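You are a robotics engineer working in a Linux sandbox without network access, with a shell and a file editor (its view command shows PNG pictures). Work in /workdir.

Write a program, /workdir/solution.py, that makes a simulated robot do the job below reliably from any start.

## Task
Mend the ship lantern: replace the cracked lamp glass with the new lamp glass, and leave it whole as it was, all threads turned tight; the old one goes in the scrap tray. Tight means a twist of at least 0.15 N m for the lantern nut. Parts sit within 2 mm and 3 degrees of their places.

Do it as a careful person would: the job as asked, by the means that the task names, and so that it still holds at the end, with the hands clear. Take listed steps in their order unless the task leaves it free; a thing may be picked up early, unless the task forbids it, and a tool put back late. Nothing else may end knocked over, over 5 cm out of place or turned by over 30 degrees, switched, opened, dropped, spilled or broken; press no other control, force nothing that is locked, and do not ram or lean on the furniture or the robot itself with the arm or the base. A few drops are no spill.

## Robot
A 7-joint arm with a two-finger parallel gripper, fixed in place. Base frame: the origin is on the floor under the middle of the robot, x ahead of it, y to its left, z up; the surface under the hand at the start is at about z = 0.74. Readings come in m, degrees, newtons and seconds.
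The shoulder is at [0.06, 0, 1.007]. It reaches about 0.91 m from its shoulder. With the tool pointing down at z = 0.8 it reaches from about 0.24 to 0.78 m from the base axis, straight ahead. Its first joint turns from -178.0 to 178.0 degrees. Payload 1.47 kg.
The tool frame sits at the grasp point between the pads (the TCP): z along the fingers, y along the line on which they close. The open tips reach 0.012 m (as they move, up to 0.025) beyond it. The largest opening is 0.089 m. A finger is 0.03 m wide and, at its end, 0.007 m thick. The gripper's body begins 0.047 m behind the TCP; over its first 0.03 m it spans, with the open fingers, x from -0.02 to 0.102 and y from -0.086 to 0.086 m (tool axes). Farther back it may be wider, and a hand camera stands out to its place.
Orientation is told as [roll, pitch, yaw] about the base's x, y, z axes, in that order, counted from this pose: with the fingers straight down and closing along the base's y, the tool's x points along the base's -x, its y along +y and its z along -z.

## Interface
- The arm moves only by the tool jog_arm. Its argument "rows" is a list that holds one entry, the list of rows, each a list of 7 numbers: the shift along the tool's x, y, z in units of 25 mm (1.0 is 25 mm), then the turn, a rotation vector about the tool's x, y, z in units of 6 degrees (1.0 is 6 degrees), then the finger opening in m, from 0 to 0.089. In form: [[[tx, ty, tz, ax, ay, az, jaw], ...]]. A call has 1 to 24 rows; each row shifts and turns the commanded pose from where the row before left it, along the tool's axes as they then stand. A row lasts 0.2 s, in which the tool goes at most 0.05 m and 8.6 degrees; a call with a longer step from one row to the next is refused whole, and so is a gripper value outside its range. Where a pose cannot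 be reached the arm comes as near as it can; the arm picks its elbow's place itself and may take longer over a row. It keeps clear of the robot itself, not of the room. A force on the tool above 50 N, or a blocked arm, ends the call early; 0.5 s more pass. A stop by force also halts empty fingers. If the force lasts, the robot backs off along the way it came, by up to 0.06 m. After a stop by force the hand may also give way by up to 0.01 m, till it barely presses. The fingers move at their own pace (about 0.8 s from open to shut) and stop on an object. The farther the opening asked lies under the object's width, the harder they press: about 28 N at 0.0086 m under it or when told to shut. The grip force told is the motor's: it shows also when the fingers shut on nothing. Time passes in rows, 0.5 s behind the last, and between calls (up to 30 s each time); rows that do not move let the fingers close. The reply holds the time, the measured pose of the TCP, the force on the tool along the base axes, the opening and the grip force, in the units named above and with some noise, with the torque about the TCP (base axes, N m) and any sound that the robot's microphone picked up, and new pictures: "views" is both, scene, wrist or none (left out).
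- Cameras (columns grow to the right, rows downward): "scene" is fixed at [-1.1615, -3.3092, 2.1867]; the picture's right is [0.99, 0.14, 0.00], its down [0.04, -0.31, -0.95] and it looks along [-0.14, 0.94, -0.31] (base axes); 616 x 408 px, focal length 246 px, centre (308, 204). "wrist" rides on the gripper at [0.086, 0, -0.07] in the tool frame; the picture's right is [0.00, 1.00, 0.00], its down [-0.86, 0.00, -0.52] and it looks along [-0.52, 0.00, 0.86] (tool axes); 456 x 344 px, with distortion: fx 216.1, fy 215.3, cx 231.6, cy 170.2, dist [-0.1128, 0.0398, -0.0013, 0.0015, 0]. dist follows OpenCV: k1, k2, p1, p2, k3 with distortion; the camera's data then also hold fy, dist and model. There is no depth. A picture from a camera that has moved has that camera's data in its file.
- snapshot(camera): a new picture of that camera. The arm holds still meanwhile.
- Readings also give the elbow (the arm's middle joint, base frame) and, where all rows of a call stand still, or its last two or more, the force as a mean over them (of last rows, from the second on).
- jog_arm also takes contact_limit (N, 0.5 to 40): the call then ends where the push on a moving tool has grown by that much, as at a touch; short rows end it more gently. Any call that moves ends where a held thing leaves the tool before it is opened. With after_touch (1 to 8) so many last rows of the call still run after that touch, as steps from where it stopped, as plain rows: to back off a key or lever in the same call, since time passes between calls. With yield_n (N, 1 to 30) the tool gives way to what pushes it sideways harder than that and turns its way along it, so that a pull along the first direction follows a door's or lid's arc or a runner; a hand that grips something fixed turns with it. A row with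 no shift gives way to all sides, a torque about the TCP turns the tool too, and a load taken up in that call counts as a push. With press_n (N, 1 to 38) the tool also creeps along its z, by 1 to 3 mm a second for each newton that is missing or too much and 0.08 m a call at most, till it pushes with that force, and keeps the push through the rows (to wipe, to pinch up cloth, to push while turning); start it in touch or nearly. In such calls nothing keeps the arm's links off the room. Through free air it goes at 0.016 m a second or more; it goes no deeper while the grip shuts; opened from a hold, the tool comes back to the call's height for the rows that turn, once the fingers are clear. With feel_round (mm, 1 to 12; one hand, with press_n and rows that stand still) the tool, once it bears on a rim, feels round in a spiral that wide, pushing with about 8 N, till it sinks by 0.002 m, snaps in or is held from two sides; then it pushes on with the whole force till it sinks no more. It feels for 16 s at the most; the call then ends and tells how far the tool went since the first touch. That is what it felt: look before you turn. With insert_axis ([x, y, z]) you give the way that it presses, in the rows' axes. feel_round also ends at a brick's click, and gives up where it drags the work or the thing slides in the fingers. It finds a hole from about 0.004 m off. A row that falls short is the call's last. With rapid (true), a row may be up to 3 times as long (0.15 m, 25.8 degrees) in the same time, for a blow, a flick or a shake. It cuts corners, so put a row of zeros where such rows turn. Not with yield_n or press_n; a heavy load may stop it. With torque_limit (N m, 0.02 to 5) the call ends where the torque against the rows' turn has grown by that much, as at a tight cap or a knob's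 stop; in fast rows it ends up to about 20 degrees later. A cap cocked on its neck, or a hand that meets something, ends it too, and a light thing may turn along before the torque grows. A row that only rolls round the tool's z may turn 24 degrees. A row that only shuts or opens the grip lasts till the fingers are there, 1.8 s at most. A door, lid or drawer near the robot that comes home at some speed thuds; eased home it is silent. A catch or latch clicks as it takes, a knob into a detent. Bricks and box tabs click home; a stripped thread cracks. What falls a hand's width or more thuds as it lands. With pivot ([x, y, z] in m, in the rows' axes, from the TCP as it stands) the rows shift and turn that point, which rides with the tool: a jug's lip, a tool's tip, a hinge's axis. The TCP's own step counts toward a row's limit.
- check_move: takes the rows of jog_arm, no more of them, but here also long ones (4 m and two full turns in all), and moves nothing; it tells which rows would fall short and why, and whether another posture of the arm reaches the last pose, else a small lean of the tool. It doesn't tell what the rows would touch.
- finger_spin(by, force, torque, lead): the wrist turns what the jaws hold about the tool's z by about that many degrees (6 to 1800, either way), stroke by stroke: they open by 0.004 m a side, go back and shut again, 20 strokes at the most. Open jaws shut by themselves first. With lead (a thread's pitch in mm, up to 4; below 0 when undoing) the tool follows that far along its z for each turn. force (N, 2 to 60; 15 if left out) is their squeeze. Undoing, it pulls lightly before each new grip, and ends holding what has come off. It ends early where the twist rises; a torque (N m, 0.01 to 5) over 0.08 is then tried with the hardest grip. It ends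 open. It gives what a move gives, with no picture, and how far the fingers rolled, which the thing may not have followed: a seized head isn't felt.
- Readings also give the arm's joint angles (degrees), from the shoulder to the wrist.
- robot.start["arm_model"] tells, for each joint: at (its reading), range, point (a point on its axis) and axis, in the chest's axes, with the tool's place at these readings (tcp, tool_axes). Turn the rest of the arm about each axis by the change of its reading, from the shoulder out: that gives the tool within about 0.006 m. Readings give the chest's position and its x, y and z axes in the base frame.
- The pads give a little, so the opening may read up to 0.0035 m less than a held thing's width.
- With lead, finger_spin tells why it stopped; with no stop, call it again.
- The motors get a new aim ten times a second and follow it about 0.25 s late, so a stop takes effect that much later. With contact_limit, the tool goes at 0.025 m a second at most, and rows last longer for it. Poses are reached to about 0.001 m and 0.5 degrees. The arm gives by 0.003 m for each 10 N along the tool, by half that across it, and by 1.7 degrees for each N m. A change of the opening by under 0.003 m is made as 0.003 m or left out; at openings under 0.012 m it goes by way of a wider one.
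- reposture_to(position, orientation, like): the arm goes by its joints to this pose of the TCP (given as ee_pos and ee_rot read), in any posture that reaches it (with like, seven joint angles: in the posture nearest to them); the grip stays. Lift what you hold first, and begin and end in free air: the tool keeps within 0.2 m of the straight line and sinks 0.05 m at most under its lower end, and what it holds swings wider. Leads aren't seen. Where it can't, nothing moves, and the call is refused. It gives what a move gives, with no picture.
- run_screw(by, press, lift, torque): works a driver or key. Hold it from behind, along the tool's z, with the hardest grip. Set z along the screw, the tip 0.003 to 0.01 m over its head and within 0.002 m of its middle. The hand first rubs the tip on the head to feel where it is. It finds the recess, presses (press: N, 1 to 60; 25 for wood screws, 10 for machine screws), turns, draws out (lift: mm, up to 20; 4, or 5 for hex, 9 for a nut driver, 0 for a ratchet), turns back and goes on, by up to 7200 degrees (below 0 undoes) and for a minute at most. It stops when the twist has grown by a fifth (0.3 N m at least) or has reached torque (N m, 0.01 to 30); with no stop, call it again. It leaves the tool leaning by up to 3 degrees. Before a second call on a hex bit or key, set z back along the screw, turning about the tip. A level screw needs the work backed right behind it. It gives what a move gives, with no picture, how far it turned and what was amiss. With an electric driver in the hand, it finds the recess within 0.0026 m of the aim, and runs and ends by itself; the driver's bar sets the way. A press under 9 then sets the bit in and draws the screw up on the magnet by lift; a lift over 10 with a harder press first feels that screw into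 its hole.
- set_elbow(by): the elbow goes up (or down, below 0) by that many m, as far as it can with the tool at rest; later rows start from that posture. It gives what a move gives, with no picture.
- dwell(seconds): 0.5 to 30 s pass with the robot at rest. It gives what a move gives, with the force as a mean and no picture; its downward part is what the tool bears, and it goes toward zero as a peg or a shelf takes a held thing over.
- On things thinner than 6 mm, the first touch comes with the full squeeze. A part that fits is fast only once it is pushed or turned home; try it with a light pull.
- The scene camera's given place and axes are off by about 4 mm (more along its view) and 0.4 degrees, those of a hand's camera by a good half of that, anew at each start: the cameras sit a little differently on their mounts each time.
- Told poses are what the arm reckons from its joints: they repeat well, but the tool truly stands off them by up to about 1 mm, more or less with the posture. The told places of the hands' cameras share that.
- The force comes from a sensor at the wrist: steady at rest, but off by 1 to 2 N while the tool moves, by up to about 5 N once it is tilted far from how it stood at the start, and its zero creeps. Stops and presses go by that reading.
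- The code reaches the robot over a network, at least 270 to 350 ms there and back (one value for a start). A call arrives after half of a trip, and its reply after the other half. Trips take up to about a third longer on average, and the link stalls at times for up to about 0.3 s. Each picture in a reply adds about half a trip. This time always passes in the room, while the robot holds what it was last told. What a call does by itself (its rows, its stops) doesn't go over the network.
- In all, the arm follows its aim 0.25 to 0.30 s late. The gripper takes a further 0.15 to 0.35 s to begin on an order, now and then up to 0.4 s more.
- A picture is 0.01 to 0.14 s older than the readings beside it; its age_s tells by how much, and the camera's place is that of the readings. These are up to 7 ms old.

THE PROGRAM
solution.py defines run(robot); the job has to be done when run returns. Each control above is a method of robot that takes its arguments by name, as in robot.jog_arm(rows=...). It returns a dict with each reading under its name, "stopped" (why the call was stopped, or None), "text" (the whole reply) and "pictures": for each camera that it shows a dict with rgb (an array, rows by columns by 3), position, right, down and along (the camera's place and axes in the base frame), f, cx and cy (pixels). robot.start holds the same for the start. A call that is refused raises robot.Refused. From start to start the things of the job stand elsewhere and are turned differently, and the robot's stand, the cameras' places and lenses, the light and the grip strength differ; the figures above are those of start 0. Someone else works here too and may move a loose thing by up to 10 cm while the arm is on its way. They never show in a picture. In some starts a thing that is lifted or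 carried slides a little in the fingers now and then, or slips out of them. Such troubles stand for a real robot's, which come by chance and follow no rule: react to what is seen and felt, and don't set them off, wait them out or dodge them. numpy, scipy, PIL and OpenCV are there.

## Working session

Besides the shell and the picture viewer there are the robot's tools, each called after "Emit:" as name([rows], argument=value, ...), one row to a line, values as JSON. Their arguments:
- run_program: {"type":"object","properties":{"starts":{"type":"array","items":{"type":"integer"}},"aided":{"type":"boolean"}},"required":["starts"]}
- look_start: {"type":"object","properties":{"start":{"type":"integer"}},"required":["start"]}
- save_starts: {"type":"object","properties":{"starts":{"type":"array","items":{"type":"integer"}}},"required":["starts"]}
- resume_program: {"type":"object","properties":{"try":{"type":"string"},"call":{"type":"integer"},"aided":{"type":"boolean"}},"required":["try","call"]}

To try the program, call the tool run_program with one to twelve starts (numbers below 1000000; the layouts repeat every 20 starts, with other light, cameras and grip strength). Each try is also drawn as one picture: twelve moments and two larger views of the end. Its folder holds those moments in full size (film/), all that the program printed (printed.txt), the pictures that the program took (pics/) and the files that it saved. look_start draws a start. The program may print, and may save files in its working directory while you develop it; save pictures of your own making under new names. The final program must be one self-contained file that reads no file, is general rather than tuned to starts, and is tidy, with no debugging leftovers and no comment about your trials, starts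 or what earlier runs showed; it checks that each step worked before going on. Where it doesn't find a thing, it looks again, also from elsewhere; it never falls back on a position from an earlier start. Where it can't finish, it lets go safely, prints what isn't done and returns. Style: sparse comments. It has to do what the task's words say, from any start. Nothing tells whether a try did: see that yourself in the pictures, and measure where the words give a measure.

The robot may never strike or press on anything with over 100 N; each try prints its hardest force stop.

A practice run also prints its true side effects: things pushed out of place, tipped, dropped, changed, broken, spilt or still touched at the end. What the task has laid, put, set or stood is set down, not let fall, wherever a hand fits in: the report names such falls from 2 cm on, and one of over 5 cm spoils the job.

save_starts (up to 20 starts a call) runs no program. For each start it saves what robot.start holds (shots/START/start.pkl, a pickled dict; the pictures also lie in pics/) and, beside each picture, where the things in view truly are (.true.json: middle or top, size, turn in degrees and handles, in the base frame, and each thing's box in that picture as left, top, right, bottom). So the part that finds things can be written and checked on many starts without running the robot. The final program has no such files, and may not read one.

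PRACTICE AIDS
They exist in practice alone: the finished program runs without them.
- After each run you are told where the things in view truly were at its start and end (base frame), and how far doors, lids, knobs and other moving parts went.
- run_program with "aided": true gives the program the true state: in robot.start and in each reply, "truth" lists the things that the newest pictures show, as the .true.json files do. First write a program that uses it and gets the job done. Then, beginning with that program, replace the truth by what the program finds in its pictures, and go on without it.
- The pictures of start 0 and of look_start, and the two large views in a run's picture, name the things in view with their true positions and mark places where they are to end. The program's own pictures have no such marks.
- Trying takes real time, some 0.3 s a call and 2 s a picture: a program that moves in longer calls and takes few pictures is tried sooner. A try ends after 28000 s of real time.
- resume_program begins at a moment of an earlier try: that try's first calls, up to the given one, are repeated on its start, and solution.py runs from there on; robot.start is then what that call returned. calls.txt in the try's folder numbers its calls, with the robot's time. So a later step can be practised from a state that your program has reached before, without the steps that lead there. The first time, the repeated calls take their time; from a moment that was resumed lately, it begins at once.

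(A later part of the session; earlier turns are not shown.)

```bash
cd /workdir && wc -l src_*.py solution.py && cat build.sh
```

```text
   107 src_dev.py
   199 src_hand.py
    77 src_head.py
    85 src_shapes.py
   797 src_task.py
   259 src_vision.py
  1417 solution.py
  2941 total
#!/bin/bash
# build.sh [dev [extra.py]]
cd /workdir
cat src_head.py src_shapes.py src_vision.py src_hand.py src_task.py > lib.py
cp lib.py solution.py
[ "$1" = dev ] && cat src_dev.py $2 >> solution.py
python3 -c "import ast;ast.parse(open('solution.py').read())"
```

```bash
cd /workdir && cat src_head.py src_shapes.py
```

```text
"""Replace the cracked glass of a ship lantern.

All parts are found by fitting their outlines in the wrist camera's pictures.
Poses are 4x4 matrices in the base frame; a part's origin is the middle of its underside.
"""
from contextlib import suppress

import cv2
import numpy as np
from scipy.ndimage import gaussian_filter1d
from scipy.spatial.transform import Rotation

UP = np.array([0.0, 0.0, 1.0])


def frame(position=(0, 0, 0), yaw=0.0, pitch=0.0):
    pose = np.eye(4)
    pose[:3, :3] = Rotation.from_euler("yz", [pitch, yaw], degrees=True).as_matrix()
    pose[:3, 3] = position
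    return pose


def nudge(step):
    pose = np.eye(4)
    pose[:3, :3] = Rotation.from_rotvec(step[3:]).as_matrix()
    pose[:3, 3] = step[:3]
    return pose


def shifted(pose, by):
    return frame(by) @ pose


def place(pose, points):
    return np.asarray(points)[..., :3] @ pose[:3, :3].T + pose[:3, 3]


def inverse(pose):
    return np.linalg.inv(pose)


def heading(vector):
    return np.degrees(np.arctan2(vector[1], vector[0]))


def toward(angle):
    return np.array([np.cos(np.radians(angle)), np.sin(np.radians(angle)), 0.0])


def wrapped(angle, period=360.0):
    return (angle + period / 2) % period - period / 2


def tilt(pose):
    return np.degrees(np.arccos(np.clip(pose[2, 2], -1, 1)))


def apart(a, b):
    return np.linalg.norm(a[:2, 3] - b[:2, 3])


def drum(*profile, x=0.0):
    """Corners of a convex turned solid, from (radius, height) pairs in mm."""
    angle = np.linspace(0, 2 * np.pi, 64, endpoint=False)
    rings = [np.c_[x + r * np.cos(angle), r * np.sin(angle), np.full(64, z)] for r, z in profile]
    return np.concatenate(rings) / 1000


def block(xs, ys, zs):
    return np.array([(x, y, z) for x in xs for y in ys for z in zs]) / 1000



def off_line(point, a, b):
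    """The distance on the table from a point to the stretch from a to b."""
    along, off = (b - a)[:2], (point - a)[:2]
    return np.linalg.norm(off - along * np.clip(off @ along / (along @ along + 1e-12), 0, 1))

def slab(x, y, radius, zs):
    """Corners of a block with rounded uprights."""
    corner = drum(*[(radius, z) for z in zs])[::4]
    return np.concatenate([corner + middle for middle in block((radius - x, x - radius), (radius - y, y - radius), (0,))])


def lies(tilts, headings, turns=(0,)):
    return [frame(yaw=h, pitch=t) @ frame(yaw=turn) for t in tilts for h in headings for turn in turns]


class Shape:
    """Convex solids: outline ones give edges, filling ones only hide. Holes and creases are edges on its top.

    rests are the ways in which it may come to lie.
    """

    def __init__(self, colour, outline, filling=(), holes=(), creases=(), rests=()):
        self.colour, self.rests = colour, rests
        self.outline, self.holes, self.creases = list(outline), list(holes), list(creases)
        self.solids = self.outline + list(filling)
        self.corners = np.concatenate(self.solids)
        self.height = self.corners[:, 2].max()
        self.radius = np.linalg.norm(self.corners[:, :2], axis=1).max()
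        self.middle = UP * self.height / 2

    def joined(self, bodies):
        outline, filling = list(self.outline), self.solids[len(self.outline):]
        for shape, pose in bodies:
            for solid in shape.solids:
                gives_edges = shape.colour == self.colour and any(solid is s for s in shape.outline)
                (outline if gives_edges else filling).append(place(pose, solid))
        return Shape(self.colour, outline, filling)


RODS = (-53, 53)
ROD_TOP = 0.118
THREAD = 0.006
PITCH = 0.001
TRAY_FLOOR = 0.004
TRAY_INSIDE = (0.066, 0.056)
BASE_TOP = 0.0233
END_OVER_END = frame((0, 0, 0.075), pitch=180)
GLASS_SEAT = frame((0, 0, 0.024))
HOOD_SEAT = frame((0, 0, 0.093))
NUT_SEATS = [frame((x / 1000, 0, 0.104)) for x in RODS]

LANTERN = Shape(
    "brass",
    [drum((65.7, 0), (65.7, 8.4)), drum((61.5, 8.4), (61.5, 23.3))]
    + [drum((2.5, 23), (2.5, 118), x=x) for x in RODS]
    + [drum((6.2, 94.8), (6.2, 98.7), x=x) for x in RODS],
    filling=[drum((32, 23), (32, 30)), drum((13, 23), (13, 62)), drum((1, 62), (1, 68))])
HOOD = Shape(
    "brass",
    [drum((12.8, 24), (12.8, 45)), drum((15.9, 45.5), (15.9, 46.7), (0.5, 52.7)), block(RODS, (-8.2, 8.2), (6.5, 10))]
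    + [drum((9.1, 6.5), (9.1, 10), x=x) for x in RODS],
    filling=[drum((24, 0), (24, 6)), drum((34.8, 6), (34.8, 10.7), (12.8, 24))],
    rests=lies([0], range(0, 180, 10)) + lies([25], range(0, 360, 45), range(0, 180, 30))
    + lies([115], range(0, 360, 20), (65, 90, 115)))
NUT = Shape("brass", [drum((11.8, 2.6), (11.8, 14)), drum((7, 0), (7, 2.6))], holes=[drum((2.8, 14))],
            creases=[drum((11.8, 14))], rests=lies([0, 180], [0]) + lies([90], range(0, 360, 30)))
GLASS = Shape("red", [drum((27.6, 0), (28.2, 9), (28.6, 25), (28.6, 50), (28.2, 66), (27.6, 75))],
              rests=lies([0], [0]) + lies([25, 65], range(0, 360, 30)) + lies([90], range(0, 180, 15)))
TRAY = Shape("blue", [slab(70, 60, 8, (25, 28))], filling=[slab(67, 57, 8, (0, 25))])

PALM = block((-25, 38), (-60, 60), (-60, -44))
GRIPPER_BODY = [block((-21, 102), (-65, 65), (-77, -47)), block((-50, 110), (-65, 65), (-200, -77))]


def tip_length(opening):
    """How far the finger tips reach beyond the TCP."""
    return np.interp(opening, [0, 0.025, 0.04, 0.056, 0.07, 0.089], [0.0245, 0.0253, 0.0243, 0.0219, 0.0187, 0.0123])


def fingers(opening):
    half, tip = opening * 500, tip_length(opening) * 1000
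    solids = []
    for side in (-1, 1):
        solids += [block((-16, 16), (side * (half - 0.5), side * (half + 7.5)), (tip - 50, tip + 0.5)),
                   block((-16, 16), (side * half, side * (half + 11)), (tip - 50, tip - 17)),
                   np.r_[block((-18, 18), (side * (half + 2), side * (half + 20)), (tip - 52, tip - 38)),
                         block((-18, 18), (side * 12, side * max(62, half + 42)), (-50, -45))]]
    return solids
```

```bash
cd /workdir && cat src_vision.py
```

```text
SKY = 2.5


def ramp(value, low, high):
    return np.clip((value - low) / (high - low), 0, 1).astype(np.float32)


def chroma(rgb):
    soft = cv2.GaussianBlur(rgb.astype(np.float32), (0, 0), 0.8) + 6
    return np.log(soft[..., 0] / soft[..., 1]), np.log(soft[..., 2] / soft[..., 1]), soft


class Camera:
    """The wrist camera: its place on the hand, its error there and the colour of the table."""

    def __init__(self, picture, tool):
        told = frame(picture["position"])
        told[:3, :3] = Rotation.from_matrix(np.c_[picture["right"], picture["down"], picture["along"]]).as_matrix()
        self.mount = inverse(tool) @ told
        self.error = np.zeros(6)
        red, blue, _ = chroma(picture["rgb"])
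        rows, columns = red.shape
        middle = np.s_[rows // 10:rows // 2, columns // 4:columns * 2 // 3]
        self.table_colour = np.median(red[middle]), np.median(blue[middle])


class View:
    """One picture, freed of distortion, with a map of how brassy, red, blue or table-like it is."""

    BORDER = 30

    def __init__(self, camera, picture, tool, opening):
        self.camera, self.tool = camera, tool
        self.told = tool @ camera.mount
        self.focus = np.array([picture["f"], picture.get("fy", picture["f"])])
        self.centre = np.array([picture["cx"], picture["cy"]]) + self.BORDER
        lens = np.array([[self.focus[0], 0, picture["cx"]], [0, self.focus[1], picture["cy"]], [0, 0, 1]])
        ideal = lens.copy()
        ideal[:2, 2] = self.centre
        rows, columns = picture["rgb"].shape[:2]
        size = (columns + 2 * self.BORDER, rows + 2 * self.BORDER)
        distortion = np.array(picture.get("dist", np.zeros(5)), float)
        xs, ys = cv2.initUndistortRectifyMap(lens, distortion, None, ideal, size, cv2.CV_32FC1)
        rgb = cv2.remap(picture["rgb"], xs, ys, cv2.INTER_CUBIC, borderMode=cv2.BORDER_REPLICATE)
        self.clear = (xs > 2) & (xs < columns - 3) & (ys > 2) & (ys < rows - 3)
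        self.clear &= ~self.cover([(Shape(None, fingers(opening) + [PALM]), self.tool)])

        red, blue, self.rgb = chroma(rgb)
        red, blue = red - camera.table_colour[0], blue - camera.table_colour[1]
        lit = ramp(self.rgb.max(axis=2), 25, 40)
        glare = ramp(self.rgb[..., 0], 215, 245) * ramp(red, 0.0, 0.08)
        self.maps = {
            "brass": np.maximum(ramp(-blue, 0.15, 0.65) * ramp(0.45 - blue * 0.5 - red, -0.1, 0.1) * lit, glare),
            "red": ramp(red, 0.1, 0.45) * ramp(red + blue * 0.7, -0.05, 0.15) * lit,
            "blue": ramp(blue, 0.16, 0.32) * ramp(self.rgb[..., 2], 38, 52),
            "table": ramp(-red, -0.2, -0.1) * ramp(blue, -0.3, -0.2) * ramp(-blue, -0.5, -0.35) * lit,
        }

    @property
    def pose(self):
        return self.told @ nudge(self.camera.error)

    def project(self, points, eye=None):
        seen = place(inverse(self.pose if eye is None else eye), points)
        return seen[..., :2] / np.maximum(seen[..., 2:], 0.005) * self.focus + self.centre

    def at_height(self, pixels, z):
        pixels, eye = np.asarray(pixels, float), self.pose
        flat = (pixels - self.centre) / self.focus
        ray = np.concatenate([flat, np.ones_like(flat[..., :1])], axis=-1) @ eye[:3, :3].T
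        return eye[:3, 3] + ray * (z - eye[2, 3]) / np.minimum(ray[..., 2:], -1e-3)

    def paint(self, layer, corners, value):
        hull = cv2.convexHull(np.round(self.project(corners) * 8).astype(np.int32))
        cv2.fillConvexPoly(layer, hull, value, shift=3)

    def cover(self, bodies):
        mask = np.zeros(self.clear.shape, np.uint8)
        for shape, pose in bodies:
            for solid in shape.solids:
                self.paint(mask, place(pose, solid), 1)
        return mask > 0

    def skyline(self, bodies, colour):
        """For each pixel, the height below which an edge of this colour cannot be seen."""
        heights = np.zeros(self.clear.shape, np.float32)
        solids = [(place(pose, solid), shape.colour) for shape, pose in bodies for solid in shape.solids]
        tops = [SKY if own == colour else corners[:, 2].max() for corners, own in solids]
        for index in np.argsort(tops):
            self.paint(heights, solids[index][0], tops[index])
        return np.where(self.clear, heights, SKY)

    def table_top(self):
        """Mask of the table top with all that stands on it."""
        count, labels, stats, _ = cv2.connectedComponentsWithStats(
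            cv2.morphologyEx(np.uint8((self.maps["table"] > 0.5) & self.clear), cv2.MORPH_OPEN, np.ones((7, 7))))
        mask = np.zeros(self.clear.shape, np.uint8)
        if count > 1:
            largest = 1 + stats[1:, cv2.CC_STAT_AREA].argmax()
            cv2.fillConvexPoly(mask, cv2.convexHull(cv2.findNonZero(np.uint8(labels == largest))), 1)
        return mask > 0

    def likeness(self, shape):
        if shape.radius > 0.064 and shape.colour == "brass":
            return np.maximum(self.maps["brass"], self.maps["red"])
        return self.maps[shape.colour]

    def match(self, shape, pose, others, reach=16):
        """Slide the shape's silhouette over the picture; returns the best pose and its contrast."""
        inside = self.cover([(shape, pose)])
        if not inside.any():
            return pose, 0.0
        around = (cv2.dilate(np.uint8(inside), np.ones((9, 9))) > 0) & ~inside
        x, y, w, h = cv2.boundingRect(np.uint8(around | inside))
        middle = place(pose, shape.middle)
        valid = np.float32(self.skyline(others, shape.colour) < middle[2])
        window = np.s_[y:y + h + 2 * reach, x:x + w + 2 * reach]
        seen, alike = (np.pad(layer, reach)[window] for layer in (valid, valid * self.likeness(shape)))
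        means = []
        for mask in (inside, around):
            template = np.float32(mask[y:y + h, x:x + w])
            area = cv2.matchTemplate(seen, template, cv2.TM_CCORR)
            means.append(cv2.matchTemplate(alike, template, cv2.TM_CCORR) / np.maximum(area, 0.5 * template.sum() + 1))
        score = means[0] - means[1]
        row, column = np.unravel_index(score.argmax(), score.shape)
        moved = self.at_height(self.project(middle) + (column - reach, row - reach), middle[2])
        return shifted(pose, moved - middle), score.max()

    def blobs(self, shape, others, z):
        """Places on the table where a patch has the shape's colour and roughly its size."""
        alike = [body for body in others if body[0].colour == shape.colour]
        known = cv2.dilate(np.uint8(self.cover(alike)), np.ones((5, 5))) > 0
        mask = np.uint8((self.likeness(shape) > 0.7) & self.clear & self.table_top() & ~known)
        _, _, stats, centres = cv2.connectedComponentsWithStats(cv2.morphologyEx(mask, cv2.MORPH_CLOSE, np.ones((5, 5))))
        places = []
        for area, centre in zip(stats[1:, cv2.CC_STAT_AREA], centres[1:]):
            if area >= 15:
                spot = self.at_height(centre, z + shape.height / 3) * (1, 1, 0) + UP * z
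                if 0.15 < area / (self.cover([(shape, frame(spot))]).sum() + 1) < 2.5:
                    places.append(spot)
        return places

    def rim(self, solid, pose):
        """Points along the outline of a convex solid, with their pixels and outward normals."""
        pixels = self.project(place(pose, solid))
        order = cv2.convexHull(pixels.astype(np.float32), returnPoints=False)[:, 0]
        loop = np.append(order, order[0])
        run = np.append(0, np.cumsum(np.linalg.norm(np.diff(pixels[loop], axis=0), axis=1)))
        stops = np.linspace(0, run[-1], int(np.clip(run[-1] / 1.5, 12, 240)), endpoint=False)
        points = np.stack([np.interp(stops, run, column) for column in solid[loop].T], axis=1)
        side = np.clip(np.searchsorted(run, stops, side="right") - 1, 0, len(order) - 1)
        along = pixels[loop[side + 1]] - pixels[loop[side]]
        normals = np.c_[along[:, 1], -along[:, 0]] / (np.linalg.norm(along, axis=1)[:, None] + 1e-9)
        spots = self.project(place(pose, points))
        normals *= np.sign(np.sum(normals * (spots - pixels.mean(axis=0)), axis=1))[:, None]
        return points, spots, normals

    def edges(self, shape, pose, others, reach):
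        """Pair points of the shape's outline with the edges found within reach (pixels) of them."""
        hidden = self.skyline(others, shape.colour)
        taken = np.where(self.cover([(shape, pose)]), SKY, hidden)
        found = []
        for solids, blocked, kind in ((shape.outline, taken, "outline"), (shape.holes, hidden, "hole"),
                                      (shape.creases, hidden, "crease")):
            if not solids or (kind != "outline" and tilt(pose) > 45):
                continue
            points, spots, normals = map(np.concatenate, zip(*(self.rim(s, pose) for s in solids)))
            free = place(pose, points)[:, 2] > np.max([sample(blocked, spots + 2 * normals, SKY),
                                                       sample(blocked, spots + 4 * normals, SKY),
                                                       sample(hidden, spots - normals, SKY)], axis=0)
            if free.any():
                points, spots, normals = points[free], spots[free], normals[free]
                offsets, weights = self.cross(spots, normals, reach, kind, shape.colour)
                found.append((points, spots + normals * offsets[:, None], normals, weights))
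        return [np.concatenate(part) for part in zip(*found)]

    def cross(self, spots, normals, reach, kind, colour):
        steps = np.arange(-reach - 3, reach + 3.01, 0.5)
        line = spots[:, None] + normals[:, None] * steps[:, None]
        slope = gaussian_filter1d(sample(self.rgb, line), 1.2, axis=1, order=1, mode="nearest") * 2
        strength = np.linalg.norm(slope, axis=2)
        if kind == "outline":
            likeness = sample(self.maps[colour], line)
            gate = np.clip(np.roll(likeness, 4, axis=1) - np.roll(likeness, -4, axis=1), 0, 1)
        else:
            gate = (slope.sum(axis=2) > 0) * 1.0 if kind == "hole" else np.ones_like(strength)
        peak = (strength >= np.roll(strength, 1, axis=1)) & (strength > np.roll(strength, -1, axis=1))
        score = peak * gate * np.sqrt(strength) * np.exp(-0.5 * (steps / reach) ** 2) * (np.abs(steps) <= reach)
        rows, best = np.arange(len(spots)), np.clip(score.argmax(axis=1), 1, len(steps) - 2)
        before, top, after = (strength[rows, best + k] for k in (-1, 0, 1))
        offsets = steps[best] + 0.25 * np.clip((after - before) / (2 * top - before - after + 1e-6), -1, 1)
        return offsets, (score[rows, best] > 0) * ramp(top, 2.5, 10) * ramp(gate[rows, best], 0.1, 0.5)


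def sample(image, pixels, outside=0):
    grid = np.float32(pixels if pixels.ndim == 3 else pixels[:, None])
    values = cv2.remap(image.astype(np.float32), grid[..., 0], grid[..., 1], cv2.INTER_LINEAR, borderValue=outside)
    return values if pixels.ndim == 3 else values[:, 0]


def fit(views, shape, pose, slack, others=(), reaches=(6, 4, 3, 2, 2), camera_slack=None):
    """Fit a pose to the edges in the views; slack is how far each of its six freedoms may be off.

    With camera_slack the camera's error is fitted too. Returns the pose and the share of edges that agree.
    """
    camera = views[0].camera
    spread = np.r_[slack, np.zeros(6) if camera_slack is None else camera_slack]
    free = np.flatnonzero(spread)
    state = np.r_[np.zeros(6), camera.error]
    start, share = pose, 0.0

    def misses(values, pairs):
        body = start @ nudge(values[:6])
        return np.concatenate([
            np.sum((view.project(place(body, points), view.told @ nudge(values[6:])) - spots) * normals, axis=1)
            for view, (points, spots, normals, _) in pairs])

    for reach in reaches:
        pairs = [(view, view.edges(shape, pose, others, reach)) for view in views]
        pairs = [pair for pair in pairs if pair[1]]
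        if sum(len(found[0]) for _, found in pairs) < 12:
            return pose, 0.0
        weights = np.concatenate([found[3] for _, found in pairs])
        for _ in range(4):
            miss = misses(state, pairs)
            slopes = np.stack([misses(state + np.eye(12)[k] * 1e-5, pairs) - miss for k in free], axis=1) / 1e-5
            trust = weights / (1 + (miss / (0.25 * reach)) ** 2)
            prior = 1 / spread[free] ** 2
            state[free] -= np.linalg.solve(slopes.T * trust @ slopes + np.diag(prior),
                                           slopes.T @ (trust * miss) + prior * state[free])
        pose, camera.error = start @ nudge(state[:6]), state[6:].copy()
        share = np.mean((np.abs(misses(state, pairs)) < 1.0) & (weights > 0.2))
    return pose, share



def crossing(views, points):
    """The place nearest to the lines of sight through these points."""
    eyes = [view.pose[:3, 3] for view in views]
    rays = [(point - eye) / np.linalg.norm(point - eye) for point, eye in zip(points, eyes)]
    across = [np.eye(3) - np.outer(ray, ray) for ray in rays]
    return np.linalg.solve(sum(across), sum(a @ eye for a, eye in zip(across, eyes)))


def fit_any_way(views, shape, near, others):
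    """Fit a shape that may lie in any way near a point; returns the likeliest poses with their merits."""
    guesses = []
    for pose in shape.rests:
        middle = near
        for reach in (40, 8):
            pose = shifted(pose, middle - place(pose, shape.middle))
            poses, contrasts = zip(*(view.match(shape, pose, others, reach) for view in views))
            middle = crossing(views, [place(p, shape.middle) for p in poses])
        guesses.append((np.mean(contrasts), shifted(pose, middle - place(pose, shape.middle))))
    slack = [0.005] * 3 + [0.2, 0.2, 0.2 if shape is HOOD else 0]
    fits = [fit(views, shape, pose, slack, others, (8, 6, 4, 3, 2, 2))
            for _, pose in sorted(guesses, key=lambda guess: -guess[0])[:14]]
    return [(pose, share * np.mean([view.match(shape, pose, others, 1)[1] for view in views])) for pose, share in fits]
```

```bash
cd /workdir && cat src_hand.py
```

```text
FLIP = np.diag([-1.0, 1.0, -1.0, 1.0])
UPPER_ARM, FOREARM = 0.2978, 0.3512
FOREARM_KINK = 12.75
WRIST_ABOVE_TCP = 0.2467
WRIST_OFFSET = 0.076
ROLL_LIMIT = 161


class Trouble(Exception):
    """A step did not work."""


class Slipped(Trouble):
    """The fingers have lost what they held."""


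def downward(position, yaw, lean=0.0):
    """A tool pose with the fingers down; a positive lean raises the camera's side."""
    return frame(position, yaw, lean) @ FLIP


def yaw_of(tool):
    return heading(tool[:3, 1]) - 90


class Hand:
    def __init__(self, robot):
        self.robot = robot
        self.reading = robot.start
        self.aim = self.pose
        self.jaw = min(self.opening, 0.089)
        self.holds = None
        self.shoulder = np.add(self.reading["chest position"], self.reading["arm_model"]["point"][1])

    @property
    def pose(self):
        pose = frame(self.reading["ee_pos"])
        pose[:3, :3] = Rotation.from_euler("xyz", self.reading["ee_rot"], degrees=True).as_matrix()
        return pose @ FLIP

    @property
    def opening(self):
        return self.reading["grip_width"]

    @property
    def twist(self):
        return self.reading["moment"][2]

    def bearing(self, position):
        return heading(position - self.shoulder)

    def wrist_roll(self, tool):
        """The last joint's angle at this pose, with the elbow up."""
        return wrapped(180 + self.bearing(tool[:3, 3] - WRIST_ABOVE_TCP * tool[:3, 2]) - yaw_of(tool))

    def spare_reach(self, tool):
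        wrist = tool[:3, 3] - WRIST_ABOVE_TCP * tool[:3, 2] - self.shoulder
        along = wrist @ tool[:3, 2]
        return UPPER_ARM + FOREARM - np.hypot(along, np.linalg.norm(wrist - along * tool[:3, 2]) - WRIST_OFFSET)

    def wrist_bend(self, tool):
        """The angle from the forearm down to the fingers; the wrist flips over where it passes zero."""
        wrist = tool[:3, 3] - WRIST_ABOVE_TCP * tool[:3, 2] - self.shoulder
        lean = np.arctan2(tool[:3, 2] @ toward(heading(wrist)), -tool[2, 2])
        out, up = np.hypot(*wrist[:2]) - WRIST_OFFSET * np.cos(lean), wrist[2] - WRIST_OFFSET * np.sin(lean)
        span = np.hypot(out, up)
        dip = np.arccos(np.clip((FOREARM ** 2 + span ** 2 - UPPER_ARM ** 2) / (2 * FOREARM * span), -1, 1))
        return 90 - FOREARM_KINK + np.degrees(np.arctan2(up, out) - dip - lean)

    def can_take(self, tool, spare=0.002):
        return self.spare_reach(tool) >= spare and abs(self.wrist_roll(tool)) <= ROLL_LIMIT and self.wrist_bend(tool) > 5

    def within_reach(self, tool):
        for _ in range(4):
            tool = shifted(tool, toward(self.bearing(tool[:3, 3])) * min(self.spare_reach(tool) - 0.001, 0))
        return tool

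    def line(self, start, goal, step=0.01, turn=4.0):
        """Poses from start to goal; the wrist turns the way that its range allows."""
        first, last = yaw_of(start), yaw_of(goal)
        swing = wrapped(self.bearing(goal[:3, 3]) - self.bearing(start[:3, 3]))
        about = swing + self.wrist_roll(start) - self.wrist_roll(goal)
        yaw = about + wrapped(last - first - about)
        leans = [Rotation.from_matrix((frame(yaw=-y) @ p @ FLIP)[:3, :3]).as_rotvec()
                 for y, p in ((first, start), (last, goal))]
        shift = goal[:3, 3] - start[:3, 3]
        angle = np.hypot(yaw, np.degrees(np.linalg.norm(leans[1] - leans[0])))
        count = int(np.ceil(max(np.linalg.norm(shift) / step, angle / turn, 1e-6)))
        return [frame(start[:3, 3] + shift * t, first + yaw * t)
                @ nudge(np.r_[0, 0, 0, leans[0] + (leans[1] - leans[0]) * t]) @ FLIP
                for t in np.linspace(0, 1, count + 1)]

    def jog(self, rows, views="none", **limits):
        """Run rows of (shift in m, turn in degrees, opening); returns whether the call stopped early."""
        rows = np.array(rows, float)
        # The arm takes shifts in whole tenths of a millimetre.
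        rows[:, :3] = np.diff(np.round(np.cumsum(rows[:, :3], axis=0), 4), axis=0, prepend=0)
        scaled = rows / ([0.025] * 3 + [6] * 3 + [1])
        try:
            self.reading = self.robot.jog_arm(rows=[scaled.tolist()], views=views, **limits)
        except self.robot.Refused as refusal:
            raise Trouble(f"a move was refused ({refusal})") from refusal
        start = self.aim
        for row in rows:
            self.aim = self.aim @ nudge(np.r_[row[:3], np.radians(row[3:6])])
        stopped = bool(self.reading["stopped"])
        if stopped and "contact_limit" in limits:
            way = self.aim[:3, 3] - start[:3, 3]
            share = (self.pose[:3, 3] - start[:3, 3]) @ way / (way @ way + 1e-12)
            self.aim[:3, 3] = start[:3, 3] + way * share
        miss = inverse(self.aim) @ self.pose
        if np.linalg.norm(miss[:3, 3]) > 0.003 or np.degrees(Rotation.from_matrix(miss[:3, :3]).magnitude()) > 1.5:
            self.aim = self.pose
        if self.holds and self.opening < self.holds - 0.005:
            self.holds = None
            raise Slipped("it slipped out of the fingers")
        if stopped and (not limits or "blocked" in self.reading["stopped"]):
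            raise Trouble(self.reading["stopped"])
        return stopped

    def follow(self, poses, **limits):
        rows = []
        for before, after in zip([self.aim] + poses, poses):
            step = inverse(before) @ after
            rows.append([*step[:3, 3], *Rotation.from_matrix(step[:3, :3]).as_rotvec(degrees=True), self.jaw])
        return any(self.jog(rows[k:k + 24], **limits) for k in range(0, len(rows), 24))

    def move(self, goal, step=0.02, **limits):
        return self.follow(self.line(self.aim, goal, step, 8.0)[1:], **limits)

    def move_along(self, corners, step):
        fine = [pose for a, b in zip([self.aim] + corners, corners) for pose in self.line(a, b, step / 4, 2.0)[1:]]
        poses = [self.aim]
        for pose, following in zip(fine, fine[1:]):
            change = inverse(poses[-1]) @ following
            if np.linalg.norm(change[:3, 3]) > step or Rotation.from_matrix(change[:3, :3]).magnitude() > 0.145:
                poses.append(pose)
        self.follow(poses[1:] + fine[-1:])

    def rise(self, by, step=0.01):
        self.move(self.within_reach(shifted(self.aim, UP * by)), step)

    def feel_down(self, goal, beyond, force=2.5, step=0.002):
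        """Go down through the goal until something is touched; returns the height left above the goal."""
        end = shifted(goal, -UP * beyond)
        last = np.inf
        for _ in range(10):
            stopped = self.move(end, step, contact_limit=force)
            left = self.pose[2, 3] - goal[2, 3]
            if not stopped and left + beyond > 0.004:
                raise Trouble("the arm does not reach down there")
            if not stopped or left < 0.001 or last - left < 0.0007:
                break
            last = left
        return left

    def roll_rows(self, angle, sink=0.0, rate=24.0):
        count = max(1, int(np.ceil(abs(angle) / rate)))
        return [[0, 0, sink / count, 0, 0, angle / count, self.jaw]] * count

    def jaw_rows(self, opening):
        self.jaw = opening
        return [[0, 0, 0, 0, 0, 0, opening]]

    def roll_to(self, angle):
        if abs(angle - self.wrist_roll(self.aim)) > 1:
            self.jog(self.roll_rows(angle - self.wrist_roll(self.aim)))

    def unwind(self):
        self.jog(self.roll_rows(-self.reading["joint angles"][6]))

    def straighten(self, goal):
        """If the arm has got twisted, go to a goal in free air in the plain posture."""
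        joints = self.reading["joint angles"]
        if max(abs(joints[2]), abs(joints[4])) < 70 and joints[5] > 0:
            return
        plain = [self.bearing(goal[:3, 3]), 0, 0, 110, 0, self.wrist_bend(goal), self.wrist_roll(goal)]
        angles = Rotation.from_matrix((goal @ FLIP)[:3, :3]).as_euler("xyz", degrees=True)
        with suppress(self.robot.Refused):
            self.reading = self.robot.reposture_to(position=goal[:3, 3].tolist(), orientation=angles.tolist(),
                                                   like=np.round(plain, 1).tolist())
            self.aim = self.pose

    def open(self, opening):
        self.holds = None
        if opening != self.jaw:
            self.jog(self.jaw_rows(opening))

    def grip(self, width, squeeze=0.011):
        self.jog(self.jaw_rows(width - squeeze))
        if abs(self.opening - width) > 0.004:
            raise Trouble("the fingers did not close on it")
        self.holds = width

    def rest(self):
        self.reading = self.robot.dwell(seconds=0.5)
        return np.array(self.reading.get("mean force", self.reading["force"]))
```

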